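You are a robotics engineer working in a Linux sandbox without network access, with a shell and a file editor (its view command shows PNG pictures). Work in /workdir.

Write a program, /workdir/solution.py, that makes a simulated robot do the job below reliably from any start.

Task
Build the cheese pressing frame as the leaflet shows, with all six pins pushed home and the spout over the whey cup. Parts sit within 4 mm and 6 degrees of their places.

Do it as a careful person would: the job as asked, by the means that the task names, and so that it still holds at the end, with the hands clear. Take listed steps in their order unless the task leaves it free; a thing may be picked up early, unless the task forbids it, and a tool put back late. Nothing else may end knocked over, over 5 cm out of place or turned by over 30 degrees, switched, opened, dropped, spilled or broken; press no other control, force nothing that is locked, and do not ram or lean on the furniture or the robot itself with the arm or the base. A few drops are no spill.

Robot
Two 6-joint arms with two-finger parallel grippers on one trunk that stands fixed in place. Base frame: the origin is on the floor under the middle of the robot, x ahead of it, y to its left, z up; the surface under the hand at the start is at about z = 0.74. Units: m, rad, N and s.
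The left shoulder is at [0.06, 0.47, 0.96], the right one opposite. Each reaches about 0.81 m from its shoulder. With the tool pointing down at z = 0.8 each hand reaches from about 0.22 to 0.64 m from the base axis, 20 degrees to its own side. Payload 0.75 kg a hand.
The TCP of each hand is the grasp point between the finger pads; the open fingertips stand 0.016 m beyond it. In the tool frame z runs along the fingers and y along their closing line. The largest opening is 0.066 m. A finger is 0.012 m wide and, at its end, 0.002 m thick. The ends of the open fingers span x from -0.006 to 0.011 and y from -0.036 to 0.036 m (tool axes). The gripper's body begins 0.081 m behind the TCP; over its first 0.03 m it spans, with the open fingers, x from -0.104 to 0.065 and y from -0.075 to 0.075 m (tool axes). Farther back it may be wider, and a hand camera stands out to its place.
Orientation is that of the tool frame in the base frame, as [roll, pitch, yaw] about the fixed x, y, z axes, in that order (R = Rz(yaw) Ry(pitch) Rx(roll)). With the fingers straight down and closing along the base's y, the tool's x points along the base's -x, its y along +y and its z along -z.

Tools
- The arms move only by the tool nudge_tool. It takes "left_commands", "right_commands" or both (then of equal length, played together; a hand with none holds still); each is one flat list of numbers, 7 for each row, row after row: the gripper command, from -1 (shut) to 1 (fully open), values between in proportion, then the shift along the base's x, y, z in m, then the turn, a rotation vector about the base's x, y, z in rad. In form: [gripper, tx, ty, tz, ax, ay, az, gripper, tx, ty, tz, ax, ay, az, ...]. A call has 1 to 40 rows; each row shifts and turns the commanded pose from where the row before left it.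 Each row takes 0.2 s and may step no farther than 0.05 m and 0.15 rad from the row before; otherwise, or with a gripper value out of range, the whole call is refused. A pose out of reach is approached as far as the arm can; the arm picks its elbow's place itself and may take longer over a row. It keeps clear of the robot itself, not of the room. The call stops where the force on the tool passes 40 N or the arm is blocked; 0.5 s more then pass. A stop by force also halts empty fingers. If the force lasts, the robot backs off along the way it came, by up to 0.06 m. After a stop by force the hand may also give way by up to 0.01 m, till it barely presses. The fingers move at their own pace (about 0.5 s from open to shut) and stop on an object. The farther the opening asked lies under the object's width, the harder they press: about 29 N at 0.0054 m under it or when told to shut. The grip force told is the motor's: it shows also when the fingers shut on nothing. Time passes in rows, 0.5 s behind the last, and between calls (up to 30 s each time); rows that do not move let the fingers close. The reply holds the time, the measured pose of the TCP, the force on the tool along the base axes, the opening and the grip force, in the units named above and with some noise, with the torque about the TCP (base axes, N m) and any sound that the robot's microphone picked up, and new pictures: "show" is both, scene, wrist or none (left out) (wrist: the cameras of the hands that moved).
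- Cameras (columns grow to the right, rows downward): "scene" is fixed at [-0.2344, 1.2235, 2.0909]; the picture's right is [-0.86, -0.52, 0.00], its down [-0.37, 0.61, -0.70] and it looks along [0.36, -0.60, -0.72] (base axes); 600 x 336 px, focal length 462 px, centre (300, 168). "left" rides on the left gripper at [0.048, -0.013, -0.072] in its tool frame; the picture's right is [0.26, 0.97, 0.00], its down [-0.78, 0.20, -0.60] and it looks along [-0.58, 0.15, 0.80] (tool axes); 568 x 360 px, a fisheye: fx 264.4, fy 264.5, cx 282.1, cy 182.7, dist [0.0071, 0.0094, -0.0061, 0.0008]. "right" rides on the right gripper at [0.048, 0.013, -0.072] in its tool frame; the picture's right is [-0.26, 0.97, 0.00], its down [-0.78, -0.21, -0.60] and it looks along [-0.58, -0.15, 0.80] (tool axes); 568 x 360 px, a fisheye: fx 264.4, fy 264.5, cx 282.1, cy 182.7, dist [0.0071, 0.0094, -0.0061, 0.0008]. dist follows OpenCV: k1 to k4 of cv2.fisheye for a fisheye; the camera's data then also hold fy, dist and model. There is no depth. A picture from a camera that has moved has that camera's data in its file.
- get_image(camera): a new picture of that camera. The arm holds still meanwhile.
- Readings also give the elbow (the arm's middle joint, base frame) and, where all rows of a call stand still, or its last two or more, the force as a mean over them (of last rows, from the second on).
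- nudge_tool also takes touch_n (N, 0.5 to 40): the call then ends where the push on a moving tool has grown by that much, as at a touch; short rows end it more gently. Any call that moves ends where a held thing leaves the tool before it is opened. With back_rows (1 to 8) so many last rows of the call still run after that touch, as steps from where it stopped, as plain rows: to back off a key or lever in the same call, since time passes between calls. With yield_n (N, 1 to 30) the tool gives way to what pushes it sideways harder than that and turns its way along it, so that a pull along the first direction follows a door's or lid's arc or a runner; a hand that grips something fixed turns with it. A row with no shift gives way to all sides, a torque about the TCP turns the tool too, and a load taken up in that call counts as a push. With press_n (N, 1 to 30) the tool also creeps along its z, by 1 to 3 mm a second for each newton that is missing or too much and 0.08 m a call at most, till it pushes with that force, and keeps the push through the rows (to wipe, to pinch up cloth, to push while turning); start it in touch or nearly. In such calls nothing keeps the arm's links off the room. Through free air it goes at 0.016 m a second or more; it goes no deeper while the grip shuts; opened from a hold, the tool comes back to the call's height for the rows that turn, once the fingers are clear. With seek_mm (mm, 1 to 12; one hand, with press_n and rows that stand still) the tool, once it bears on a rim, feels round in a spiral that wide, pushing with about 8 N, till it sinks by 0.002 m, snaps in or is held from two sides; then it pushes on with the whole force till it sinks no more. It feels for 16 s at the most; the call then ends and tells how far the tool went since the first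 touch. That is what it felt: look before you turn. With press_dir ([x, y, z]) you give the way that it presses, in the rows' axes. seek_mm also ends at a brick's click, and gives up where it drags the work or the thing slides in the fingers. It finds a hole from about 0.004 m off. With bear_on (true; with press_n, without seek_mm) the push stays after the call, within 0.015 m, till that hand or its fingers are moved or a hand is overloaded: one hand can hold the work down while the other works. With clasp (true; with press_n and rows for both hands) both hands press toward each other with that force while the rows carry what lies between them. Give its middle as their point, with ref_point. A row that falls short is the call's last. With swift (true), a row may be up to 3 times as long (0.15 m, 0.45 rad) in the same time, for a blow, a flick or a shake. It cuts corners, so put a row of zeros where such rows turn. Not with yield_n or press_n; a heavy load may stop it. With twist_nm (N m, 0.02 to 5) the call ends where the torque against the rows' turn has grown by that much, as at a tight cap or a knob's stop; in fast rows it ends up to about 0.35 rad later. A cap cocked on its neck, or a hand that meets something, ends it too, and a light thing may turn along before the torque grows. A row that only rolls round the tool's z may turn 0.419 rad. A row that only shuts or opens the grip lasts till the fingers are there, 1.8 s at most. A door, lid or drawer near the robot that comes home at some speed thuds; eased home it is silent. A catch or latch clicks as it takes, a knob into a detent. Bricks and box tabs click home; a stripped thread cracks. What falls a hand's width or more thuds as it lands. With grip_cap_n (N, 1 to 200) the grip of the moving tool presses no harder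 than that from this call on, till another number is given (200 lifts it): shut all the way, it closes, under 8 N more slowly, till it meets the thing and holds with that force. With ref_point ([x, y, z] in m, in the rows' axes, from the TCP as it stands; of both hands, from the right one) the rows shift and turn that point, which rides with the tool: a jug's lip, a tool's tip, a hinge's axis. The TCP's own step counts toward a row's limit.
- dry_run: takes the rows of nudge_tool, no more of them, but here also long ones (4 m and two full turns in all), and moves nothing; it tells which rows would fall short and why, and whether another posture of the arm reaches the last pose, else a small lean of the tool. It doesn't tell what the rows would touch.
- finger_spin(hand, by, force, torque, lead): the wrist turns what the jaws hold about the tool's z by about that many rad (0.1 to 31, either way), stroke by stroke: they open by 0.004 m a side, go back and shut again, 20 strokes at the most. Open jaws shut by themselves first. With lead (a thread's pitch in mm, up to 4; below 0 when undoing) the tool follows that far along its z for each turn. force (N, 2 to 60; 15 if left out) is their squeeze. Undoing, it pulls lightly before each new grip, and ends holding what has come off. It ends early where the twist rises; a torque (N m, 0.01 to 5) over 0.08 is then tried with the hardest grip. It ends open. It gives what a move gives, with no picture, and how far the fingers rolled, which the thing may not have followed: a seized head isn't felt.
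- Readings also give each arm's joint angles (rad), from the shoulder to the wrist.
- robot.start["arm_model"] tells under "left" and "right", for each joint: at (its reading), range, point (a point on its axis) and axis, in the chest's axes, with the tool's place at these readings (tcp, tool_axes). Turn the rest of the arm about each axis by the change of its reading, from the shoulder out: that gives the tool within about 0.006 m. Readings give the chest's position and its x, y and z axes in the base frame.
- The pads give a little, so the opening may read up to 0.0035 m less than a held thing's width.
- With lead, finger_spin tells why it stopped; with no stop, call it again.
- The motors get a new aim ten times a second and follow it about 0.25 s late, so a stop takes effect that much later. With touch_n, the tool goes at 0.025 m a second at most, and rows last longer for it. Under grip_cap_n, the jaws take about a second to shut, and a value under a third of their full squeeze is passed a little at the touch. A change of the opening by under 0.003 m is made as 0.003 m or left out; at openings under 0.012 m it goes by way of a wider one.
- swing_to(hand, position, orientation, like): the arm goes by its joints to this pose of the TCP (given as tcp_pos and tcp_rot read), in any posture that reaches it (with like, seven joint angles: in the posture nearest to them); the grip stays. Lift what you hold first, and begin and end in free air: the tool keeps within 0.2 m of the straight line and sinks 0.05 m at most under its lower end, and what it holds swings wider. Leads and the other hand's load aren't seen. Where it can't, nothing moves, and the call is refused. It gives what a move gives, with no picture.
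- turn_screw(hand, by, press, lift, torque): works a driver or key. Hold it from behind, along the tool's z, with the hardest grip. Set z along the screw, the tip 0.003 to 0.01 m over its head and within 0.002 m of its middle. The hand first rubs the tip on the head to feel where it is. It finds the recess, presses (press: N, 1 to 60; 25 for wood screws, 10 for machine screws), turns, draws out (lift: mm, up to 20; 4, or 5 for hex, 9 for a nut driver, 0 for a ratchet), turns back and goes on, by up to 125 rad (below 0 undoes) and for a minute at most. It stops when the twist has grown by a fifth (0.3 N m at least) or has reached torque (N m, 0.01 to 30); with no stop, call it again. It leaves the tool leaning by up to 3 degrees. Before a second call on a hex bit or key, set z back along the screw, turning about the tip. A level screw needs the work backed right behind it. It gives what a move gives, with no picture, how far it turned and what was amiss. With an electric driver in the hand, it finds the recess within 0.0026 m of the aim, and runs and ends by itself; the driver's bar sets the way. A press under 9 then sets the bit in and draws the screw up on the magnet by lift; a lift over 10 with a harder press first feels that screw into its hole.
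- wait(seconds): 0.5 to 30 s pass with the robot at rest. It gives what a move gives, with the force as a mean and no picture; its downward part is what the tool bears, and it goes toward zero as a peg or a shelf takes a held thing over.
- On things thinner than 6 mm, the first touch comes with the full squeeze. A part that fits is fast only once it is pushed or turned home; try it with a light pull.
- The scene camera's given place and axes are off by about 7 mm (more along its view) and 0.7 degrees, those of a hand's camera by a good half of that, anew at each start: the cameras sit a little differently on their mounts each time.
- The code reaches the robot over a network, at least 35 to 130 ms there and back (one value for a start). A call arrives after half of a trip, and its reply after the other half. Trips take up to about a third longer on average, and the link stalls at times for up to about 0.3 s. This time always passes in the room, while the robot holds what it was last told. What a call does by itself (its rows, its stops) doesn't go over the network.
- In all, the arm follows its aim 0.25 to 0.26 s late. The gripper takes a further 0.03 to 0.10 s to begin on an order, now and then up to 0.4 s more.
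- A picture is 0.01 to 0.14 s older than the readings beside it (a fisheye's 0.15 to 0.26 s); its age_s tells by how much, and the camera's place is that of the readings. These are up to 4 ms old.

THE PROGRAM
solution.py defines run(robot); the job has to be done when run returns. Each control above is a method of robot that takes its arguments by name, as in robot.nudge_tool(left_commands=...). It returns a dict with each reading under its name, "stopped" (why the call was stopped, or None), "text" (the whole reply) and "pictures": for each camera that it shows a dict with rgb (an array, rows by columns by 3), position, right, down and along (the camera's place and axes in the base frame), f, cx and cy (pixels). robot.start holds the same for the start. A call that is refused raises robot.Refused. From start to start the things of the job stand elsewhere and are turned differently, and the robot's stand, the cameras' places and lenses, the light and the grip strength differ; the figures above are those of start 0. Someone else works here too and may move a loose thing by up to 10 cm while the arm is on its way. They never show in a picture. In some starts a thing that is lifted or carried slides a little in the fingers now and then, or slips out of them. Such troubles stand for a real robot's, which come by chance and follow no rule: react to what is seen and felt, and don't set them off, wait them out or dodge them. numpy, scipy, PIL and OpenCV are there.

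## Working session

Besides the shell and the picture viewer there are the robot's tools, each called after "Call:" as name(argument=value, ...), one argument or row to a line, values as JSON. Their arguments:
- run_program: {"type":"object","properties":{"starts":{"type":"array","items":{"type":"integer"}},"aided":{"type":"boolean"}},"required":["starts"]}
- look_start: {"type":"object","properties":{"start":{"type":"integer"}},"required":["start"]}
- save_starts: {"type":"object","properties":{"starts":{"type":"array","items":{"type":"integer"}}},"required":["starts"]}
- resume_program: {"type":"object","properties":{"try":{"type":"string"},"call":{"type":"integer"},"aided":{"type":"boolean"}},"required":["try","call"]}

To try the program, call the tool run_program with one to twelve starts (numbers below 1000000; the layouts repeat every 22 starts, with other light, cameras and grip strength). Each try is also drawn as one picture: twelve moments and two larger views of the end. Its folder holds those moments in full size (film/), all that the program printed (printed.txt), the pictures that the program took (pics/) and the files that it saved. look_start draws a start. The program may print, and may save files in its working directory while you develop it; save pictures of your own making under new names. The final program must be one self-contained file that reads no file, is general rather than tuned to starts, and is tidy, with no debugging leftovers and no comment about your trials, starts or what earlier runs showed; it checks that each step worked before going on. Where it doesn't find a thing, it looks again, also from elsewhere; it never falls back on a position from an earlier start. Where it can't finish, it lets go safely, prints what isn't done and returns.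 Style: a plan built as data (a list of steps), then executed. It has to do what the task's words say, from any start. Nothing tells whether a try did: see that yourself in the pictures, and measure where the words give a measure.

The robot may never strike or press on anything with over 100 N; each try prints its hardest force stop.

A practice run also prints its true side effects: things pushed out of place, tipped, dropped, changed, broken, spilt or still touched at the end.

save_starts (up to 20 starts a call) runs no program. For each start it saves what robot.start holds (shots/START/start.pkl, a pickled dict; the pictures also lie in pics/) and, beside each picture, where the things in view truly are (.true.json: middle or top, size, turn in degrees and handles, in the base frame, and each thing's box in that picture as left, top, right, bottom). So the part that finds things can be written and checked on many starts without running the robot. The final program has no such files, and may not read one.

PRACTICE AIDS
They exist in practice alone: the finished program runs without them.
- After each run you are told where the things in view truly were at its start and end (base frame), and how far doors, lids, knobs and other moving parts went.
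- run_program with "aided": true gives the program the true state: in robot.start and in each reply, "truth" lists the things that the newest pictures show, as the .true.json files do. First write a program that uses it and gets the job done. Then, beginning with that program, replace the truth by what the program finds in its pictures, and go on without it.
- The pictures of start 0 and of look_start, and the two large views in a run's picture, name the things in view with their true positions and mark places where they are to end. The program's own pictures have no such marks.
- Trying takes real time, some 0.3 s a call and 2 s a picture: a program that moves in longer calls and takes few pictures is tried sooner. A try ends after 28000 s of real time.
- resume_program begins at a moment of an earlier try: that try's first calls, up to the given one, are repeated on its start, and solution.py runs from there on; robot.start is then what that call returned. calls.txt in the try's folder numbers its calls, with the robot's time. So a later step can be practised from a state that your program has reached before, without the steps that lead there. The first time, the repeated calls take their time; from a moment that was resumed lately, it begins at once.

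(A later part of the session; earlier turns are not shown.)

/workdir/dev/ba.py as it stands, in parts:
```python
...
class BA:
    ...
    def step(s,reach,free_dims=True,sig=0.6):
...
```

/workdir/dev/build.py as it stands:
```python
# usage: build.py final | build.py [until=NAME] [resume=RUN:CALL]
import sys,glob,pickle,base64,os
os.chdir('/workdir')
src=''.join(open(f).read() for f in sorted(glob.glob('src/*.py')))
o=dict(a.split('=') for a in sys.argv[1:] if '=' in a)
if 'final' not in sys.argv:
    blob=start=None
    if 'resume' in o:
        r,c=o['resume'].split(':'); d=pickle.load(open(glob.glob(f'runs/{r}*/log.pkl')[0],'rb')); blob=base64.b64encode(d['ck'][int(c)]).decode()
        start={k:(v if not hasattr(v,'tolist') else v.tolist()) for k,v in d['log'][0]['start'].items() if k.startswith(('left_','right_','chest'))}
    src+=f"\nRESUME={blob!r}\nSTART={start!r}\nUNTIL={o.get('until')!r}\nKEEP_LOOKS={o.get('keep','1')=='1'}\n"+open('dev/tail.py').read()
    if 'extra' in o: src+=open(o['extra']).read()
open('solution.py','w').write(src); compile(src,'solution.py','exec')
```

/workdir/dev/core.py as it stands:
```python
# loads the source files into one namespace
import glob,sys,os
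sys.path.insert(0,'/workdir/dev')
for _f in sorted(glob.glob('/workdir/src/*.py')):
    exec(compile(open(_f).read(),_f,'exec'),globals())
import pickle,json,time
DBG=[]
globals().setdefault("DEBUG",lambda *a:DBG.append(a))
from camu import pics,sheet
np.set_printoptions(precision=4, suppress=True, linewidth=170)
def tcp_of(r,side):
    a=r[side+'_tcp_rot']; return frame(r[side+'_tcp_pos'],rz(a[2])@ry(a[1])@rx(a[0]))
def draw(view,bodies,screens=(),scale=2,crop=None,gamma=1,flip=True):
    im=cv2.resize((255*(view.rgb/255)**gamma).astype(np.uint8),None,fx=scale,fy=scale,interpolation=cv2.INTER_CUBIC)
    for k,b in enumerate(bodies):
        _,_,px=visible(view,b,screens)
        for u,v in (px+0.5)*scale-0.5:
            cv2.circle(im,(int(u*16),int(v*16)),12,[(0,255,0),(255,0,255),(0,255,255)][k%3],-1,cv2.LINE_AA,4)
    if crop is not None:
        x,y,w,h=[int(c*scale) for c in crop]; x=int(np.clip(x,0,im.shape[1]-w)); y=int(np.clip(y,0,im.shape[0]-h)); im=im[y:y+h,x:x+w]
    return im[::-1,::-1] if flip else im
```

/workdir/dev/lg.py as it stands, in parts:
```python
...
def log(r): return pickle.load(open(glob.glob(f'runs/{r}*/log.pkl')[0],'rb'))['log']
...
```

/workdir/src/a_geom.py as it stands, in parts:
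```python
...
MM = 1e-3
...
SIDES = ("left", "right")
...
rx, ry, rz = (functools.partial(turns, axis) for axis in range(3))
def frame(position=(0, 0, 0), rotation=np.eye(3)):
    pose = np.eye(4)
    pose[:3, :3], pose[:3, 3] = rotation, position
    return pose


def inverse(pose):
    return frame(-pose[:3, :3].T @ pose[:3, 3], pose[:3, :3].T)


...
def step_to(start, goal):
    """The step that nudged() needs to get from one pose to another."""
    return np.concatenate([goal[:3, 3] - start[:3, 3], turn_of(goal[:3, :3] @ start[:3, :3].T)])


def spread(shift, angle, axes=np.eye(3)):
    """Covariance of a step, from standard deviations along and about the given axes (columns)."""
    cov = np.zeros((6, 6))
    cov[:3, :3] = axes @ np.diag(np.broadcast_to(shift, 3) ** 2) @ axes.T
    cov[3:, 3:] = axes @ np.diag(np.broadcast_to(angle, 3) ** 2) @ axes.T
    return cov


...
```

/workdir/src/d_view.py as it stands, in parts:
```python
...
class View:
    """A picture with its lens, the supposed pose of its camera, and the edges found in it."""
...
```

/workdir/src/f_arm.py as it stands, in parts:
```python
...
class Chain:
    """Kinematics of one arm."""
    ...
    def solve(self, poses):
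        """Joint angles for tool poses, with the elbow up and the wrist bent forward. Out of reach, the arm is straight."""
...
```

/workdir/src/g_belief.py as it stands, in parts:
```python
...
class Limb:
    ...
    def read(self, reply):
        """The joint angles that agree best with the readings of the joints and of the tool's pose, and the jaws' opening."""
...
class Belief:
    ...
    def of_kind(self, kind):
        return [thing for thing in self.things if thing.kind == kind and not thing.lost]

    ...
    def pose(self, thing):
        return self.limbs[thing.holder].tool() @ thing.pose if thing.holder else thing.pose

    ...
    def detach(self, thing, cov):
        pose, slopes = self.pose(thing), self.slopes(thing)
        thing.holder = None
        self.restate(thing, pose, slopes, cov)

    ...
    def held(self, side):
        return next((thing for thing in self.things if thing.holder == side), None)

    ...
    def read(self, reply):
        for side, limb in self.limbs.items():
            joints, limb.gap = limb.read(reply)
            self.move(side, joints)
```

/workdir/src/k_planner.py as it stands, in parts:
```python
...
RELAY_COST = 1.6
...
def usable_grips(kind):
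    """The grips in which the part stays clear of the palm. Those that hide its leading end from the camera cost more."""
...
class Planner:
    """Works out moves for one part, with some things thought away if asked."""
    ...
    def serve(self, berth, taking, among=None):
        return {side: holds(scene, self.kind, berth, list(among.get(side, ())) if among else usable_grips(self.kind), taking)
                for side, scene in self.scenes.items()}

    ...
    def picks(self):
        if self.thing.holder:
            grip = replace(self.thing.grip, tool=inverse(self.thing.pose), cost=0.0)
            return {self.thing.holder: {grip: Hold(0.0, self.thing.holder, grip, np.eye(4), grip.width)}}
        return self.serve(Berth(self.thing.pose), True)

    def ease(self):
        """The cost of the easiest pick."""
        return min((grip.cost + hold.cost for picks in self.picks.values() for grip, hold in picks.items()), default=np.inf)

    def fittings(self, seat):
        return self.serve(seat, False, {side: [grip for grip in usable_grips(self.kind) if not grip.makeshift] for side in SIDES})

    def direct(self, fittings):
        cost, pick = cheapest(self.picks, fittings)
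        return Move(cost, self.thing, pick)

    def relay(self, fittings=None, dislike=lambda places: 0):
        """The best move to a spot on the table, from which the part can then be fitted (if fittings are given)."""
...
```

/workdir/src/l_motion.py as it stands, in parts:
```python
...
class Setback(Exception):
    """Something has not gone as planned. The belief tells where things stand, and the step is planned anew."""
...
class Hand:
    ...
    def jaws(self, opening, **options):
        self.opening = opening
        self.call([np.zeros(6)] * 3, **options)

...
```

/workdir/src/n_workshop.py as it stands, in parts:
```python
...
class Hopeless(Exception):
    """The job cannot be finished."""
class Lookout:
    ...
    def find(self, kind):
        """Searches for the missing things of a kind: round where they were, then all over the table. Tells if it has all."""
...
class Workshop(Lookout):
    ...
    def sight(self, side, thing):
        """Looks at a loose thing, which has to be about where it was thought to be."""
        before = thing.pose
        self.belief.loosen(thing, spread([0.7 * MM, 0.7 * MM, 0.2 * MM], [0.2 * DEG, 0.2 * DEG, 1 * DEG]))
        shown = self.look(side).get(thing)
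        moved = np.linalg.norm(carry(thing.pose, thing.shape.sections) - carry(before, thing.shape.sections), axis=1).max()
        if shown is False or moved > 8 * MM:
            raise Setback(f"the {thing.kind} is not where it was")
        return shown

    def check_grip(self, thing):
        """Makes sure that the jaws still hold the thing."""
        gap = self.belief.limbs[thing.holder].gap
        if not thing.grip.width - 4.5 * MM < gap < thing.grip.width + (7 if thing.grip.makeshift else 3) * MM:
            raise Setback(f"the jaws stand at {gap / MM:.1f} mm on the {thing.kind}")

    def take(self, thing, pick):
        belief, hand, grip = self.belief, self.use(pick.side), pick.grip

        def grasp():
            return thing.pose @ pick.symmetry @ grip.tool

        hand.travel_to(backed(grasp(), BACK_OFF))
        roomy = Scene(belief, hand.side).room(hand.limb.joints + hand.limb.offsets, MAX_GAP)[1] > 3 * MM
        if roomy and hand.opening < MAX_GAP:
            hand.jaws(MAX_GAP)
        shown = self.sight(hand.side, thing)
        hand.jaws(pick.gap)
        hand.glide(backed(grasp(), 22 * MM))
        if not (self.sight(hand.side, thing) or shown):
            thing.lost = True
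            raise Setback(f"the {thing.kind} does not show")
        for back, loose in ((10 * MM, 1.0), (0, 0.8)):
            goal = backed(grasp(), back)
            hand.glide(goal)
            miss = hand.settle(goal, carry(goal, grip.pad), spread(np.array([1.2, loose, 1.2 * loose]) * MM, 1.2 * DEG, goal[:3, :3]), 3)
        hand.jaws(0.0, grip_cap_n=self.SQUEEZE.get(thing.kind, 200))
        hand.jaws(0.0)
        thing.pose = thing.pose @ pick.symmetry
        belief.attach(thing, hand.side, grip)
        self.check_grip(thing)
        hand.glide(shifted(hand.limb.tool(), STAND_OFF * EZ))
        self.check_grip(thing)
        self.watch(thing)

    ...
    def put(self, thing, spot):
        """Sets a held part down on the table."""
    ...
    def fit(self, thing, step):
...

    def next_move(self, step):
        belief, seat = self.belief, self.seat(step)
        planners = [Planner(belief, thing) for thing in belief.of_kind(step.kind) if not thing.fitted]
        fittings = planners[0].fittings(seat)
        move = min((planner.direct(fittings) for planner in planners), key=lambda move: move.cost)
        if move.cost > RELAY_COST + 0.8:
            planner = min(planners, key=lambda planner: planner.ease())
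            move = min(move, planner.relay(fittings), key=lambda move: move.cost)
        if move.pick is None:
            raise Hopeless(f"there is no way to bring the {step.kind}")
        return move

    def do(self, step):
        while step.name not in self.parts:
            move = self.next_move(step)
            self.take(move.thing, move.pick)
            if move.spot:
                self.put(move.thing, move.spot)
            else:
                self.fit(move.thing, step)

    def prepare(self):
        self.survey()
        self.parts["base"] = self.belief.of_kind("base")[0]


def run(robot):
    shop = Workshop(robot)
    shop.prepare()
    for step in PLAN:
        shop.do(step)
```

```bash
cd /workdir && python - <<'E'
p='src/n_workshop.py'; s=open(p).read()
old=s[s.index("    def next_move(self, step):"):s.index("    def prepare(self):")]
new='''    def next_move(self, step):
        belief, seat = self.belief, self.seat(step)
        loose = [thing for thing in belief.of_kind(step.kind) if not thing.fitted]
        planners = [Planner(belief, thing) for thing in [thing for thing in loose if thing.holder] or loose]
        fittings = planners[0].fittings(seat)
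        move = min((planner.direct(fittings) for planner in planners), key=lambda move: move.cost)
        if move.cost > RELAY_COST + 0.8:
            planner = min(planners, key=lambda planner: planner.ease())
            move = min(move, planner.relay(fittings), key=lambda move: move.cost)
        if move.pick is None:
            raise Hopeless(f"there is no way to bring the {step.kind}")
        return move

    def advance(self, step):
        belief = self.belief
        if not any(map(belief.held, SIDES)):
            for kind in {thing.kind for thing in belief.things if thing.lost} | {step.kind}:
                self.find(kind)
        if all(thing.fitted for thing in belief.of_kind(step.kind)):
            raise Hopeless(f"the {step.kind} is not to be found")
        move = self.next_move(step)
        if not move.thing.holder:
            self.take(move.thing, move.pick)
        if move.spot:
            self.put(move.thing, move.spot)
        else:
            self.fit(move.thing, step)

    def recover(self):
        """Takes stock of what the hands hold."""
        for side, hand in self.hands.items():
            thing = self.belief.held(side)
            if thing:
                hand.jaws(0.0)
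                if not self.holding(thing):
                    self.belief.detach(thing, spread(0.05, 1.0))
                    thing.lost = True

    def do(self, step):
        for _ in range(10):
            try:
                self.advance(step)
            except Setback as setback:
                print(f"{step.name}: {setback}")
                self.recover()
            if step.name in self.parts:
                return
        raise Hopeless(f"the {step.name} could not be fitted")

'''
s=s.replace(old,new)
old=s[s.index("    def check_grip(self, thing):"):s.index("    def take(self")]
new='''    def holding(self, thing):
        gap = self.belief.limbs[thing.holder].gap
        return max(thing.grip.width - 4.5 * MM, 1 * MM) < gap < thing.grip.width + (7 if thing.grip.makeshift else 3) * MM

    def check_grip(self, thing):
        if not self.holding(thing):
            raise Setback(f"the jaws stand at {self.belief.limbs[thing.holder].gap / MM:.1f} mm on the {thing.kind}")

'''
s=s.replace(old,new)
open(p,'w').write(s)
p='src/k_planner.py'; s=open(p).read()
old=s[s.index("    def fittings(self, seat):"):s.index("    def direct(self")]
new='''    def fittings(self, seat):
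        grips = {side: usable_grips(self.kind) + list(self.picks.get(side, ())) * bool(self.thing.holder) for side in SIDES}
        return self.serve(seat, False, {side: [grip for grip in grips[side] if not grip.makeshift] for side in SIDES})

'''
s=s.replace(old,new)
open(p,'w').write(s)
E
python dev/build.py resume=015:47 until="left socket pin"
```

```text
(no output)
```

Call:
resume_program(
  try="015_start33",
  call=47,
)

```text
start 33: the program ran to its end; ended at 166 s after 20 calls; force stops 0; side effects: none; picture: runs/016_start33/film.png
truly, at the start (base frame, m): tall post middle [0.583, 0.375, 0.753], turned 78.0 degrees; short post middle [0.522, 0.37, 0.753], turned 90.0 degrees; spouted dish middle [0.561, -0.198, 0.754], turned 6.0 degrees; baby cheese mould middle [0.681, -0.279, 0.77], turned 107.0 degrees; blue follower middle [0.376, -0.14, 0.755], turned -164.0 degrees; guide bar middle [0.451, 0.373, 0.749], turned -88.0 degrees; forked plunger middle [0.315, 0.296, 0.75], turned -127.0 degrees; press lever middle [0.557, 0.125, 0.751], turned -67.0 degrees; weight peg middle [0.447, -0.447, 0.78], turned -175.0 degrees; knobbed pin middle [0.424, 0.178, 0.748], turned -96.0 degrees; knobbed pin middle [0.274, 0.023, 0.748], turned -134.0 degrees; knobbed pin middle [0.343, -0.018, 0.748], turned -149.0 degrees; knobbed pin middle [0.26, -0.405, 0.75], turned 32.0 degrees; knobbed pin middle [0.267, -0.343, 0.756], turned -104.0 degrees; knobbed pin middle [0.389, -0.362, 0.748], turned -123.0 degrees; large iron weight middle [0.497, -0.327, 0.748], turned -112.0 degrees
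truly, at the end (base frame, m): tall post middle [0.583, 0.375, 0.753], turned 78.0 degrees; short post middle [0.503, 0.419, 0.753], turned 90.0 degrees; spouted dish middle [0.561, -0.198, 0.754], turned 6.0 degrees; baby cheese mould middle [0.681, -0.279, 0.77], turned 107.0 degrees; blue follower middle [0.376, -0.14, 0.755], turned -164.0 degrees; guide bar middle [0.451, 0.373, 0.749], turned -88.0 degrees; forked plunger middle [0.315, 0.296, 0.75], turned -127.0 degrees; press lever middle [0.557, 0.125, 0.751], turned -67.0 degrees; weight peg middle [0.447, -0.447, 0.78], turned -175.0 degrees; knobbed pin middle [0.424, 0.178, 0.748], turned -96.0 degrees; knobbed pin middle [0.274, 0.023, 0.748], turned -134.0 degrees; knobbed pin middle [0.343, -0.018, 0.748], turned -149.0 degrees; knobbed pin middle [0.26, -0.405, 0.75], turned 32.0 degrees; knobbed pin middle [0.267, -0.343, 0.756], turned -104.0 degrees; knobbed pin middle [0.389, -0.362, 0.748], turned -123.0 degrees; large iron weight middle [0.497, -0.327, 0.748], turned -112.0 degrees
short post: the short post is not where it was
short post: the short post is not where it was
short post: the short post is not where it was
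short post: the short post is not where it was
short post: the short post is not where it was
short post: the short post is not where it was
short post: the short post is not where it was
short post: the short post is not where it was
short post: the short post is not where it was
short post: the short post is not where it was
Traceback (most recent call last):
  File "solution.py", line 2399, in run
    if step.name not in shop.parts: shop.do(step)
                                    ~~~~~~~^^^^^^
  File "solution.py", line 2385, in do
    return _do(self, step)
  File "solution.py", line 2283, in do
    raise Hopeless(f"the {step.name} could not be fitted")
<run_path>.Hopeless: the short post could not be fitted

calls 67 pics 10 real 41 s, in calls 30 s; checkpoints [47, 67]
```

```bash
cd /workdir && tail -8 runs/015_start33/trace.txt; head -12 runs/016_start33/trace.txt; python dev/lg.py 015 47 both s=1.4 c=1
```

```text
38  look l 4 NEW short post dtool [0.4 0.5 0.1]
40  look l 9 NEW lever dtool [0.6 0.6 0.1]
44  look r 11 NEW pin dtool [-0.2  0.5  0.3]
44 ==== STEP short post call 44
44 next_move short post -> move short post 0.2 
44 take short post left c0.0+0.2 w26 gap46 z[  0  87 -50] x[ 0 50 87] at[ 0 -8 99]
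47  look l 9 -short post -mould dtool [0.3 1.1 0.4]
47 /take !! Setback('the short post is not where it was')
47 ==== STEP short post call 47
47 next_move short post -> move short post 0.2 
47 take short post left c0.0+0.2 w26 gap46 z[  0  87 -50] x[ 0 50 87] at[ 0 -8 99]
49  look l 9 -short post -mould dtool [-0.3  0.4 -0.2]
49 /take !! Setback('the short post is not where it was')
49 next_move short post -> move short post 0.2 
49 take short post left c0.0+0.2 w26 gap46 z[  0  87 -50] x[ 0 50 87] at[ 0 -8 99]
51  look l 10 -short post dtool [-0.2  0.6 -0.1]
51 /take !! Setback('the short post is not where it was')
51 next_move short post -> move short post 0.2 
51 take short post left c0.0+0.2 w26 gap46 z[  0  87 -50] x[ 0 50 87] at[ 0 -8 99]
53  look l 10 -short post dtool [-0.2  0.7 -0.1]
```

View /workdir/v/a.png

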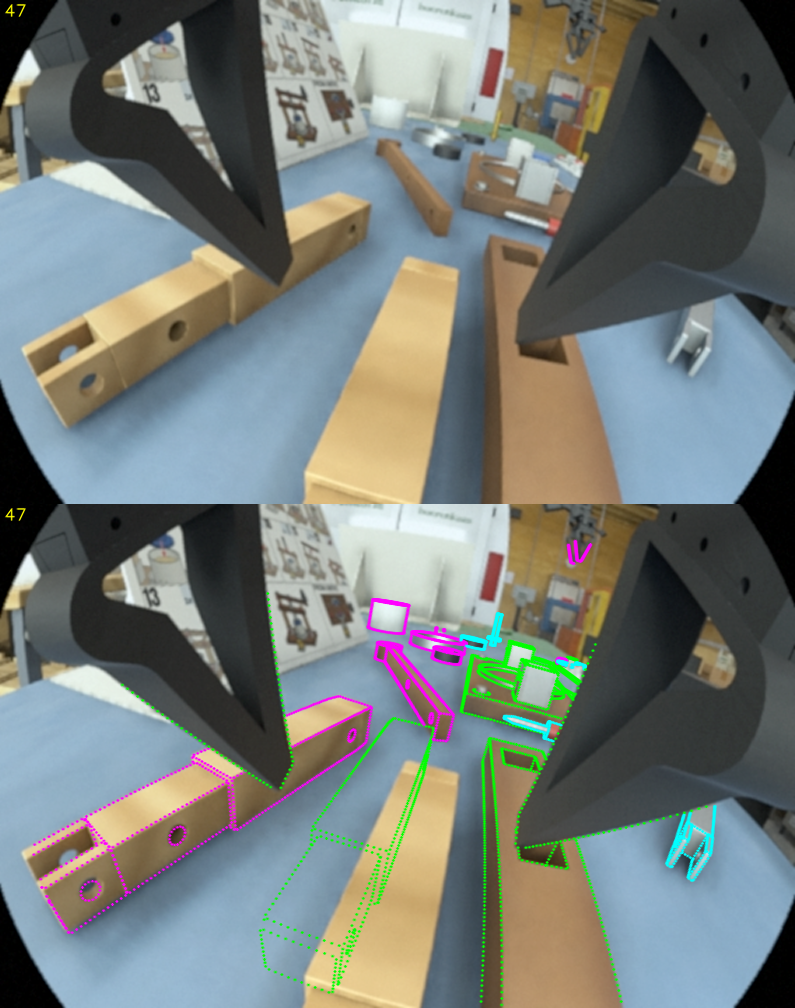

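```bash
cd /workdir && python - <<'E'
p='src/n_workshop.py'; s=open(p).read()
s=s.replace('''        if shown is False or moved > 8 * MM:
            raise''','''        if shown is False or moved > 8 * MM:
            thing.lost = shown is False and (thing.lost or moved < 2 * MM)
            raise''')
open(p,'w').write(s)
E
python dev/build.py resume=015:47 until="left socket pin"
```

```text
(no output)
```

Call:
resume_program(
  try="015_start33",
  call=47,
)

```text
start 33: the program ran to its end; ended at 458 s after 182 calls; force stops 0; side effects: none; picture: runs/017_start33/film.png
truly, at the start (base frame, m): tall post middle [0.583, 0.375, 0.753], turned 78.0 degrees; short post middle [0.522, 0.37, 0.753], turned 90.0 degrees; spouted dish middle [0.561, -0.198, 0.754], turned 6.0 degrees; baby cheese mould middle [0.681, -0.279, 0.77], turned 107.0 degrees; blue follower middle [0.376, -0.14, 0.755], turned -164.0 degrees; guide bar middle [0.451, 0.373, 0.749], turned -88.0 degrees; forked plunger middle [0.315, 0.296, 0.75], turned -127.0 degrees; press lever middle [0.557, 0.125, 0.751], turned -67.0 degrees; weight peg middle [0.447, -0.447, 0.78], turned -175.0 degrees; knobbed pin middle [0.424, 0.178, 0.748], turned -96.0 degrees; knobbed pin middle [0.274, 0.023, 0.748], turned -134.0 degrees; knobbed pin middle [0.343, -0.018, 0.748], turned -149.0 degrees; knobbed pin middle [0.26, -0.405, 0.75], turned 32.0 degrees; knobbed pin middle [0.267, -0.343, 0.756], turned -104.0 degrees; knobbed pin middle [0.389, -0.362, 0.748], turned -123.0 degrees; large iron weight middle [0.497, -0.327, 0.748], turned -112.0 degrees
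truly, at the end (base frame, m): tall post middle [0.43, 0.135, 0.857], turned 91.0 degrees; short post middle [0.43, -0.035, 0.837], turned 90.0 degrees; spouted dish middle [0.561, -0.198, 0.754], turned 6.0 degrees; baby cheese mould middle [0.681, -0.279, 0.77], turned 107.0 degrees; blue follower middle [0.376, -0.14, 0.755], turned -164.0 degrees; guide bar middle [0.451, 0.373, 0.749], turned -88.0 degrees; forked plunger middle [0.315, 0.296, 0.75], turned -127.0 degrees; press lever middle [0.557, 0.125, 0.751], turned -67.0 degrees; weight peg middle [0.447, -0.447, 0.78], turned -175.0 degrees; knobbed pin middle [0.424, 0.178, 0.748], turned -96.0 degrees; knobbed pin middle [0.274, 0.023, 0.748], turned -134.0 degrees; knobbed pin middle [0.343, -0.018, 0.748], turned -149.0 degrees; knobbed pin middle [0.422, -0.034, 0.782], turned -91.0 degrees; knobbed pin middle [0.267, -0.343, 0.756], turned -104.0 degrees; knobbed pin middle [0.414, 0.134, 0.781], turned -83.0 degrees; large iron weight middle [0.497, -0.327, 0.748], turned -112.0 degrees
short post: the short post is not where it was
short post [0.4 0.2]
tall post [1.2 3.6]
right socket pin [ 1.5 -1. ]
left socket pin [1.7 6.9]
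calls 229 pics 35 real 481 s, in calls 444 s; checkpoints [47, 106, 155, 190, 229]
```

```bash
cd /workdir && cat runs/017_start33/trace.txt | cut -c1-170
```

```text
47 ==== STEP short post call 47
47 next_move short post -> move short post 0.2 
47 take short post left c0.0+0.2 w26 gap46 z[  0  87 -50] x[ 0 50 87] at[ 0 -8 99]
49  look l 10 -short post dtool [-0.4  0.8 -0. ]
49 /take !! Setback('the short post is not where it was')
51 look l 14 dtool [-0.1  0.2  0.2]
53 look l 7 dtool [ 0.   0.3 -0.5]
55 look l 11 dtool [-0.   0.1 -0.7]
57 look l 9 -dish -mould NEW short post dtool [-0.   0.4 -0.3]
57 next_move short post -> move short post 0.7 
57 take short post left c0.5+0.2 w26 gap37 z[  0  87 -50] x[ 0 50 87] at[ 0 -8 99]
59  look l 10 dtool [-0.1  0.7  0.4]
60  jaws 36.8m -> None 37.0
62  look l 9 -mould dtool [0.  0.3 0.1]
66  settle  -> 2.10 
68  settle  -> 0.80 
69  jaws 0.0m -> None 25.5
70  jaws 0.0m -> None 25.5
72  look l 8 -mould held:True dtool [0.  0.4 0.2] dheld [-1.1 -0.2  0.8  0.3  0.  -0. ]
72 fit 
72  bring 
75   look l 7 held:True dtool [0.4 0.7 0.3] dheld [-0.5 -0.4  0.2 -0.2 -0.1  0.3]
75  /bring -> left c0.0+0.2 w26 gap34 z[  1  87 -50] x[ 0 50 87] at[ 0 -7 99] 
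77  line_up 46.4m 1 -> 6.22 F[0.1, 0.3, 2.3] miss[ 2.1 48.3]
80  line_up 40.4m 2 -> 2.83 F[-0.1, -0.6, -1.4] miss[ 1.  39.6]
81  look l 7 held:True dtool [-0.1  0.2  0.2] dheld [ 0.6  0.2 -0.2 -0.1  0.1 -0.1]
86  line_up 38.4m -> 2.81 F[-2.8, 2.1, -1.6] miss[ 0.9 37.1]
87  push 29.4m -> 6.6m F[-0.3, 1.2, 5.6] miss[ 2.7 36. ]
90  line_up 40.4m 2 -> 2.13 F[1.3, -1.1, -4.9] miss[ 0.7 40.5]
91  look l 7 held:True dtool [-0.   0.3  0.2] dheld [-0.5  0.2 -1.2 -0.1 -0.7 -0.1]
97  line_up 38.4m -> 2.66 F[-1.0, 1.2, -1.4] miss[ 0.9 37.2]
98  push 29.4m -> -0.5m F[0.6, 0.2, 0.8] miss[ 0.4 28.9]
99  push 14.9m -> -0.2m F[1.8, -0.9, 0.5] miss[ 0.5 14.7]
100  push 0.7m -> 3.2m F[-3.5, 2.8, 1.9] miss[1.5 3.9]
101  push -5.0m -> 5.1m F[-7.2, 6.5, 5.6] miss[1.6 0.1]
102  look l 8 held:True dtool [-0.1  0.7  0.4] dheld [-0.6  0.3 -1.2 -0.1 -0.7 -0.1]
103  push 0.5m -> 0.3m F[0.2, -0.4, 1.3] miss[1.  0.8]
104  jaws 33.8m -> None 33.3
106  look l 11 dtool [-0.1  0.4  0.3]
106 ==== STEP tall post call 106
106 next_move tall post -> move tall post 0.0 
106 take tall post left c0.0+0.0 w26 gap46 z[  0  87 -50] x[ 0 50 87] at[ 0 -8 86]
108  jaws 66.0m -> None 66.1
109  look l 10 -mould dtool [-0.4  0.8  0.4]
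110  jaws 45.8m -> None 45.9
112  look l 10 dtool [-0.5  0.3 -0.1]
114  settle  -> 0.42 
118  settle  -> 3.01 
119  jaws 0.0m -> None 25.5
120  jaws 0.0m -> None 25.5
122  look l 8 held:True dtool [-0.4  0.9  0.1] dheld [ 1.   1.6  2.1  0.3  1.2 -1.2]
122 fit 
122  bring 
124   look l 8 held:True dtool [-0.6  0.8 -0.6] dheld [-1.5 -1.8 -2.4  0.5 -1.3  0.8]
124  /bring -> left c0.0+0.0 w26 gap34 z[  0  85 -52] x[ 2 52 85] at[ 0 -6 85] 
126  line_up 46.4m 1 -> 2.52 F[-3.5, 1.3, -1.4] miss[ 0.8 47.4]
129  line_up 40.4m 2 -> 1.59 F[2.2, -0.3, -1.4] miss[ 0.5 39.9]
130  look l 8 held:True dtool [-0.2  0.9 -0.4] dheld [ 0.2  0.   0.3  0.   0.2 -0.1]
135  line_up 38.4m -> 2.45 F[-1.1, 0.1, -1.7] miss[ 0.8 39.8]
136  push 29.4m -> 7.2m F[-1.2, 2.6, 7.9] miss[ 3.1 36.6]
139  line_up 40.4m 2 -> 1.64 F[-0.3, 0.3, -1.5] miss[ 0.5 41.2]
140  look l 8 held:True dtool [-0.   0.1 -0. ] dheld [-1.1  0.3 -2.1 -0.1 -1.6 -0.2]
146  line_up 38.4m -> 3.31 F[-1.6, -0.2, -1.6] miss[ 1.1 37.9]
147  push 29.4m -> 1.0m F[0.4, -0.7, 1.6] miss[ 0.6 30.4]
148  push 16.4m -> 0.5m F[-1.7, 0.5, 1.7] miss[ 0.1 16.9]
149  push 2.9m -> 0.1m F[-4.5, 0.6, 2.5] miss[1.5 3. ]
150  push -5.0m -> 7.0m F[-10.2, 5.3, 9.4] miss[2.4 2. ]
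151  look l 8 held:True dtool [-0.2  0.4 -0.1] dheld [-0.4  0.3 -1.  -0.1 -0.8 -0.2]
152  push 2.0m -> 0.2m F[2.2, -0.7, 1.5] miss[0.7 2.2]
153  jaws 33.8m -> None 33.6
155  look l 10 dtool [-0.4  0.2 -0.1]
155 ==== STEP right socket pin call 155
155 next_move pin -> move pin 0.1 
155 take pin right c0.1+0.0 w16 gap36 z[ 50   0 -87] x[-87   0 -50] at[-16   0  12]
158  look r 9 dtool [-1.3 -0.9  0.1]
159  jaws 35.8m -> None 36.1
161  look r 6 dtool [-0.  -0.8 -0.7]
162  settle  -> 0.62 
163  settle  -> 0.30 
164  jaws 0.0m -> None 14.6
165  jaws 0.0m -> None 14.6
167  look r 7 held:True dtool [-0.8 -0.3 -0.2] dheld [-0.9  0.2 -0.2 -0.3  0.7 -0.5]
167 fit 
167  bring 
170   look r 9 held:True dtool [ 0.7  1.1 -0.2] dheld [-0.3 -0.1 -0.4  0.2 -1.2  0.4]
170  /bring -> right c0.1+0.0 w16 gap24 z[ 51  -1 -86] x[-86   1 -51] at[-17   0  11] 
172  line_up 50.0m 1 -> 1.27 F[0.4, -0.4, -0.9] miss[ 0.4 50.5]
175  line_up 44.0m 2 -> 1.49 F[1.9, 3.3, -1.8] miss[ 0.5 43.3]
176  look r 10 held:True dtool [-1.   0.4 -0.1] dheld [ 0.1 -0.   0.6 -0.   0.9 -0. ]
181  line_up 42.0m -> 4.79 F[1.8, 2.6, -1.4] miss[ 1.6 40.9]
182  push 33.0m -> 1.4m F[-3.5, -8.2, 2.1] miss[ 1.5 34.4]
183  push 20.4m -> 0.3m F[-5.5, -10.8, 2.3] miss[ 0.3 20.7]
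184  push 6.7m -> 2.3m F[-4.2, -10.8, 1.7] miss[0.9 9. ]
185  push -5.0m -> 3.0m F[-6.6, -10.5, 3.2] miss[ 0.5 -2. ]
186  look r 8 -pin held:False dtool [-0.8  0.4 -0.5] dheld [-0.  0. -0.  0.  0.  0.]
187  push 0 -> -1.7m F[5.7, 10.1, -2.3] miss[ 0.8 -1.7]
188  jaws 23.8m -> None 23.5
190  look r 9 dtool [-0.5  0.3 -0.7]
190 ==== STEP left socket pin call 190
190 next_move pin -> move pin 0.4 
190 take pin right c0.2+0.0 w16 gap36 z[ 50   0 -87] x[-87   0 -50] at[-16   0  12]
192  jaws 66.0m -> None 66.1
193  look r 7 dtool [-0.6  0.5 -0.1]
194  jaws 35.8m -> None 36.1
196  look r 5 dtool [-0.8  0.2 -1. ]
197  settle  -> 0.96 
200  settle  -> 0.94 
201  jaws 0.0m -> None 14.6
202  jaws 0.0m -> None 14.6
204  look r 7 held:True dtool [-0.1  0.1 -0.7] dheld [-0.7 -0.   0.1  0.1  0.7  0.2]
204 fit 
204  bring 
207   look r 6 -pin held:False dtool [-0.6  1.6  0.2] dheld [-0.   0.   0.1  0.   0.   0. ]
207  /bring -> right c0.2+0.0 w16 gap24 z[ 51   0 -86] x[-86   0 -51] at[-17   0  12] 
209  line_up 50.0m 1 -> 9.78 F[2.0, 5.2, -0.4] miss[ 3.4 50.8]
212  line_up 44.0m 2 -> 5.17 F[0.3, 1.8, -1.3] miss[ 1.7 45.5]
213  look r 6 held:True dtool [-0.7  0.5 -0.3] dheld [ 0.7  0.  -0.7  0.1  0.7  0.1]
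219  line_up 42.0m -> 1.70 F[1.2, 6.2, -1.2] miss[ 0.5 41.3]
220  push 33.0m -> 3.8m F[-3.6, -9.1, 2.4] miss[ 0.9 36.8]
221  push 22.8m -> 3.5m F[-4.8, -8.4, 2.1] miss[ 0.9 26.3]
222  push 12.3m -> 3.8m F[-4.9, -10.1, 2.6] miss[ 0.8 16. ]
223  push 2.0m -> 4.7m F[-5.0, -11.0, 3.8] miss[1.  6.7]
224  push -5.0m -> 10.7m F[-9.7, -15.4, 7.1] miss[2.3 5.7]
225  look r 5 -pin held:False dtool [-0.4  0.3 -0.5] dheld [-0.  0.  0.  0. -0.  0.]
226  push 6.1m -> 0.8m F[6.8, 14.4, -5.2] miss[1.4 6.9]
227  jaws 23.8m -> None 23.5
229  look r 8 dtool [-0.4  0.4 -0.3]
```

```bash
cd /workdir && python dev/lg.py 017 186 190 207 225 229 213 both f=pin:10,0,0 s=1.6 w=200,160 c=6; cat > dev/fol.py <<'E'
from lg import *
L=log(sys.argv[1]); a,b=int(sys.argv[2]),int(sys.argv[3])
f=lambda v:' '.join(f'{1000*x:5.1f}' for x in v)
for e in L:
    if e['kind']=='follow' and a<=e['call']<=b:
        print(e['call'],'B' if e['bearing'] else ' ',e['n'],'want',f(np.clip(e['goal']-e['q0'],-.0999,.0999)),'| short',f(e['goal']-e['q1']),'| aim-q',f(e['aim1']-e['q1']),'| play',f(e['play1']))
E
python dev/fol.py 017 76 101
```

```text
76   5 want -10.2  38.9 -24.4  48.2  58.0 -50.7 | short   1.9   1.3   2.5   7.9   1.0  -4.5 | aim-q -10.2  22.6 -22.5  42.1  30.2 -41.8 | play   2.7  14.0   5.5   3.6   4.0   2.4
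77   1 want   0.0   3.1   0.0   8.6   6.4  -5.2 | short   0.2  -0.1  -0.1 -16.1  -0.7   9.2 | aim-q  -7.3  22.6 -17.1  26.0  29.5 -32.6 | play   2.7  14.0   5.6   0.9   3.6   0.8
78   4 want   1.8   8.7   5.3  -1.6  -8.5 -10.5 | short   1.5   0.1  -1.7   2.2  -1.6   1.4 | aim-q  -3.2  22.6 -13.0  26.4  20.7 -31.2 | play   3.4  14.0   4.9   0.9   4.4   0.8
79   1 want   0.0   0.0   0.0   8.5   0.0  -1.4 | short  -0.4  -0.1   0.0  10.3   4.0  -8.7 | aim-q  -7.0   8.6 -18.0  38.5  29.0 -39.9 | play   3.4  14.0   5.0   5.8   4.4   5.0
80   1 want   0.0   0.0   0.0   9.4   4.2 -11.0 | short  -0.0  -0.1  -0.1   5.3   3.7  -8.9 | aim-q  -6.6   8.5 -18.0  43.8  33.1 -48.8 | play   3.4  14.0   5.1   6.0   6.0   5.6
82   1 want   0.0   5.5   0.0  10.6   2.2 -16.8 | short   0.1   3.1   2.8 -12.5   0.1  12.7 | aim-q  -6.5  25.7 -15.2  31.3  33.2 -36.2 | play   3.4  15.3   5.2   0.9   6.0   0.8
83   1 want   0.0   4.2   0.0 -16.5   0.0  20.6 | short   0.2  -4.4   0.3  -3.1   0.3   6.1 | aim-q  -6.4  21.3 -17.7  26.4  27.5 -28.3 | play   3.3  13.3   5.3   2.3   5.9   3.5
84   1 want   0.0   0.0  -8.7 -16.7   6.7  14.5 | short  -0.3  -0.0  -1.5   0.6  -4.2  -7.3 | aim-q  -6.9   7.9 -24.8  26.9  29.0 -35.6 | play   3.3  13.3   6.1   2.1   4.1   0.8
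85   1 want   0.0   0.0   0.0   3.2  -5.8  -9.4 | short  -0.1  -0.2   1.9   2.0   5.1   0.4 | aim-q  -6.7   7.8 -16.8  33.1  25.9 -36.9 | play   3.3  13.3   6.1   3.1   1.7   0.8
86   1 want   0.0   0.0   0.0  -1.5   6.0   3.9 | short   0.1   0.0   0.0   5.1  -2.6  -2.7 | aim-q  -6.5   8.0 -18.7  32.2  26.7 -37.9 | play   3.3  13.3   6.1   0.9   1.3   0.8
87 B 5 want   1.4  10.7  13.1  37.7 -14.1 -41.9 | short   1.3   7.6   6.0   3.0  -1.9  -5.6 | aim-q  -2.0  28.9  -6.6  37.0  22.3 -45.2 | play   3.3  13.3   6.1   0.9   1.3   0.8
88   3 want   1.1 -12.3   1.4 -23.4   3.1  30.0 | short  -1.1  -4.3  -2.6  -4.2   2.9   9.0 | aim-q  -4.4  -9.6 -15.2  28.0  29.6 -28.9 | play   2.9  14.9   5.3   2.6   2.5   4.3
89   1 want   0.0  -5.8   0.0  -2.8   0.0   4.8 | short   0.1  -2.0   0.2   6.3  -5.0 -11.0 | aim-q  -7.1 -11.7 -20.3  34.2  22.0 -39.9 | play   2.9  15.8   5.3   0.9   2.6   0.8
90   1 want   0.0  -1.9   0.0   6.5  -5.8  -8.0 | short   0.0   0.7   0.4   4.3  -1.0  -8.0 | aim-q  -7.2 -11.0 -20.2  40.3  23.5 -49.5 | play   2.9  15.4   5.4   2.9   3.0   4.6
92   3 want  -2.3   8.9   2.6  32.2   4.8 -36.5 | short   0.5   2.7   5.0  -1.8   0.2   6.9 | aim-q  -9.6  22.6 -10.1  38.6  29.9 -42.7 | play   2.7  16.1   7.3   2.3   3.2   2.1
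93   1 want   0.0   4.6   0.0  -9.1   3.8  13.7 | short   1.3   3.6  -0.4  -8.7   1.8   8.9 | aim-q  -5.6  26.2 -17.8  25.2  31.7 -29.6 | play   2.7  17.6   7.3   6.0   4.1   5.6
94   1 want   0.0   4.3   0.0  -4.8   4.7   5.0 | short  -0.1  -2.2  -0.1  -1.1  -0.5   1.6 | aim-q  -7.0  23.9 -17.5  24.1  31.2 -28.0 | play   2.7  16.5   7.3   6.0   3.8   5.6
95   1 want   0.0   0.0   0.0   0.0   0.0  -4.1 | short   0.0   0.0   0.1   3.0   0.0   4.1 | aim-q  -6.9   7.5 -17.3  33.1  27.4 -35.1 | play   2.7  16.5   7.3   6.0   3.8   3.6
96   1 want   0.0   0.0   0.0   3.9   0.0   4.2 | short   0.0   0.0  -0.0   1.8  -0.1  -5.9 | aim-q  -6.9   7.5 -17.4  37.9  27.3 -33.8 | play   2.7  16.4   7.4   6.0   3.9   0.8
97   1 want   0.0   0.0   0.0   1.9   0.0  -6.0 | short  -0.1   0.1   0.1   2.0  -0.1  -9.8 | aim-q  -7.0   7.6 -17.3  39.9  27.2 -45.3 | play   2.7  16.4   7.4   6.0   3.9   5.6
98 B 5 want   1.6  12.0   7.5  24.9 -10.2 -36.2 | short   0.4  -2.1   1.9   0.5  -2.6  -2.2 | aim-q  -3.8  21.8  -8.2  40.5  20.9 -47.6 | play   2.7  16.4   7.4   6.0   3.9   5.6
99 B 7 want   0.5  25.8   4.9  34.7  -6.8 -48.1 | short  -2.6   1.9  -5.2  -9.0   7.1   9.1 | aim-q  -6.8  25.7 -15.2  30.9  30.6 -36.2 | play   2.7  16.4   7.4   6.0   3.9   5.6
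100 B 7 want  -2.6  30.4  -4.7  23.5   4.2 -34.5 | short  -2.4   7.2  -6.7 -14.5   5.4  12.6 | aim-q -12.0  31.1 -31.5  25.5  36.6 -32.7 | play   2.7  16.4   7.4   6.0   3.9   5.6
101 B 5 want  -2.5  19.0  -7.2  -1.7   4.6  -4.5 | short  -0.3   9.0  -3.4  -6.9  -1.0   9.3 | aim-q  -9.9  32.8 -28.2  21.1  30.2 -36.0 | play   2.7  16.4   7.4   6.0   3.9   5.6
```

View /workdir/v/a.png

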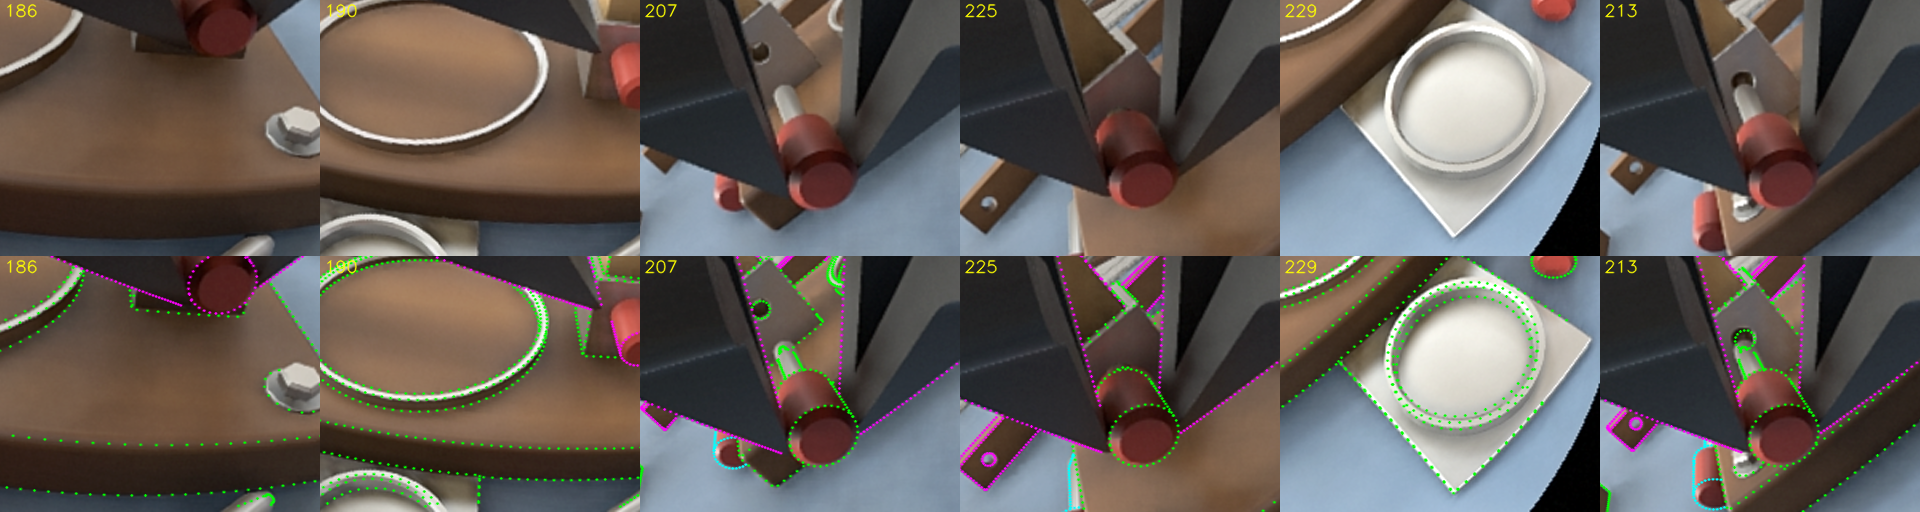

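```bash
cd /workdir && cat > dev/t.py <<'E'
from lg import *
L=log('017'); ch=Chain('left',np.array([0,0,0.96]))
f=lambda v:' '.join(f'{1000*x:6.1f}' for x in v)
prev=None
for e in L:
    if e['kind']=='nudge_tool' and 75<=e['call']<=97:
        R=e['r']; q=np.delete(R['left_joint angles'],2); t=tcp_of(R,'left'); rows=np.reshape(e['kw']['left_commands'],(-1,7))[:,1:]
        if prev is not None: print(e['call'],len(rows),'cmd',f(rows.sum(0)),'| got',f(step_to(prev[1],t)),'| dq',f(q-prev[0]),'| ik-q',f((ch.solve(t)[0]-q)[3:]))
        prev=q,t
print(q)
E
python dev/t.py
```

```text
77 2 cmd   -3.4   -0.8   -2.6   -2.3    9.5   -6.2 | got   -0.5   -1.3    1.1  -17.2    6.0   -1.4 | dq    0.0    3.0    0.0   25.0    7.0  -14.0 | ik-q   -2.4    0.9    0.8
78 5 cmd   -1.7    0.9  -10.6   19.3   -2.8    2.7 | got   -0.8    1.7   -8.5   14.1   -3.7   -1.0 | dq    0.0    9.0    7.0   -4.0   -7.0  -12.0 | ik-q   -0.8   -0.1    0.0
79 2 cmd    2.8   -0.7   11.8  -20.2   -8.4    4.4 | got    0.5   -0.2   -0.4    2.9    4.3    6.1 | dq    0.0    0.0    0.0   -2.0   -4.0    7.0 | ik-q   -1.8   -0.7    2.8
80 2 cmd   -0.6   -0.8    1.4   -7.7   -2.8   -4.3 | got    0.1   -0.1    0.3   -4.1    1.2   -0.6 | dq    0.0    0.0    0.0    4.0    0.0   -2.0 | ik-q   -0.1    2.2    0.6
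82 2 cmd   -0.9    0.2  -10.4    4.3    5.1   -2.5 | got    0.6   -1.3    2.4  -15.6  -14.8   -2.5 | dq    0.0    0.0    0.0   26.0    0.0  -33.0 | ik-q   -0.7    1.9   -0.2
83 2 cmd    0.7    1.0   -4.1   15.3    8.6    5.3 | got   -0.7    1.0   -6.6   13.7   12.4    1.9 | dq    0.0    9.0    0.0  -14.0    0.0   14.0 | ik-q    1.7    0.1    0.3
84 2 cmd    0.3   -1.9   12.1  -10.0  -12.2  -12.5 | got   -1.4   -0.7    1.2    4.6    8.7   -8.9 | dq    0.0    0.0   -7.0  -17.0   11.0   22.0 | ik-q   -1.3    0.1    2.3
85 2 cmd    1.7    0.7   -2.1    2.9   -7.2   10.5 | got    2.4   -0.1    0.1    0.5  -14.2    5.4 | dq    0.0    0.0   -2.0    1.0  -11.0  -10.0 | ik-q    0.6    0.0    1.0
86 2 cmd   -1.8   -0.1    0.2    1.2    3.5   -9.5 | got   -1.8    0.2   -0.3    3.9    4.8   -7.8 | dq    0.0    0.0    0.0   -6.0    9.0    7.0 | ik-q   -3.6   -1.2    3.0
87 6 cmd   -2.1    0.2  -17.9    6.2    8.5   10.7 | got    2.2   -0.5   -1.1  -13.8   -9.3   12.8 | dq    1.0    3.0    7.0   34.0  -12.0  -37.0 | ik-q   -0.3   -2.0    3.1
88 4 cmd    0.2   -0.8   27.1  -16.0  -18.1   -4.5 | got   -2.3    0.7    1.3   10.9    5.4   -3.7 | dq    2.0   -8.0    4.0  -19.0    0.0   21.0 | ik-q   -3.8   -0.5    6.0
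89 2 cmd    2.9    0.4    5.1   -4.5   -6.8    5.7 | got   -0.9    0.3    1.4    0.7    7.6   -2.1 | dq    0.0   -4.0    0.0   -9.0    5.0   16.0 | ik-q   -1.8    0.6    2.8
90 2 cmd    1.1   -0.4    2.1   -6.0   -7.0    3.0 | got    1.2   -0.1    1.9   -2.9   -3.0    5.3 | dq    0.0   -2.0    0.0    2.0   -5.0    0.0 | ik-q   -0.3    1.3    1.9
92 4 cmd   -1.0    2.6  -22.4    4.6   24.3   -1.8 | got    1.8   -0.8    1.5  -20.6  -16.7   -2.0 | dq   -3.0    4.0    1.0   37.0    3.0  -47.0 | ik-q   -1.3    0.0    2.2
93 2 cmd   -1.5   -1.3   -1.5    6.3    8.2   -5.4 | got    0.1    0.3   -1.1    0.9    5.5    1.3 | dq   -2.0    0.0    0.0    0.0    2.0    5.0 | ik-q   -1.8   -0.6    1.5
94 2 cmd   -0.8    0.9   -3.1    4.7    7.5   -3.1 | got   -1.7    0.4   -3.8    5.8    9.7   -4.7 | dq    0.0    7.0    0.0   -4.0    5.0    3.0 | ik-q   -3.3   -0.1    5.1
95 2 cmd    1.6   -0.9   10.5  -13.4  -24.8   -0.3 | got   -0.1    0.2   -0.4    1.2   -9.6   -5.3 | dq    0.0    0.0    0.0   -3.0    0.0   -8.0 | ik-q   -1.6   -0.2    2.5
96 2 cmd    0.4   -0.4    0.9   -4.4   14.0    8.4 | got    0.1   -0.1    0.3   -1.2   10.5    5.6 | dq    0.0    0.0    0.0    2.0    0.0   10.0 | ik-q   -2.1    0.2    3.5
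97 2 cmd    0.1   -0.1    0.2   -1.4   -5.9   -2.3 | got    0.0    0.0    0.1   -0.1    3.2    0.8 | dq    0.0    0.0    0.0    0.0    0.0    4.0 | ik-q   -2.9    1.3    3.5
[0.693 0.7   1.422 1.435 0.766 1.271]
```

```bash
cd /workdir && sed -n 76,84p runs/017_start33/calls.txt; cat > dev/x2.py <<'E'

def run(robot):
    ch = Chain('left', np.array([0, 0, 0.96])); f = lambda v: ' '.join(f'{1000*x:5.1f}' for x in v)
    r = robot.nudge_tool(left_commands=[-1, 0, 0, 0, 0, 0, 0] * 3, show='wrist')
    a = r['left_tcp_rot']; t = frame(r['left_tcp_pos'], rz(a[2]) @ ry(a[1]) @ rx(a[0])); N = inverse(t) @ View(r['pictures']['left']).pose
    def q_of(r): return ch.solve(View(r['pictures']['left']).pose @ inverse(N))[0]
    q = q_of(r); aim = q + np.array([-7, 10, -17, 33, 28, -38]) * 1e-3
    for d in ([0,0,0,12,0,0],[0,0,0,12,0,0],[0,0,0,-12,0,0],[0,0,0,-12,0,0],[0,0,0,0,0,12],[0,0,0,0,0,12],[0,0,0,0,0,-12],[0,0,0,0,0,-12],[0,-12,0,0,0,0],[0,12,0,0,0,0],[0,0,-8,0,0,0],[0,0,8,0,0,0]):
        new = aim + np.array(d) * 1e-3; step = step_to(ch.pose(aim), ch.pose(new)); aim = new
        r = robot.nudge_tool(left_commands=[-1, *map(float, step)], show='wrist')
        out = [q_of(r) - q, q_of(robot.get_image(camera='left')) - q]
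        robot.wait(seconds=0.5); q1 = q_of(robot.get_image(camera='left')); out.append(q1 - q); q = q1
        print(d, ' | '.join(map(f, out)))
E
python dev/build.py extra=dev/x2.py
```

```text
76 200.2 s nudge_tool
77 201.1 s nudge_tool
78 202.7 s nudge_tool
79 203.6 s nudge_tool
80 204.6 s nudge_tool
81 204.6 s get_image
82 205.9 s nudge_tool
83 206.8 s nudge_tool
84 207.8 s nudge_tool
```

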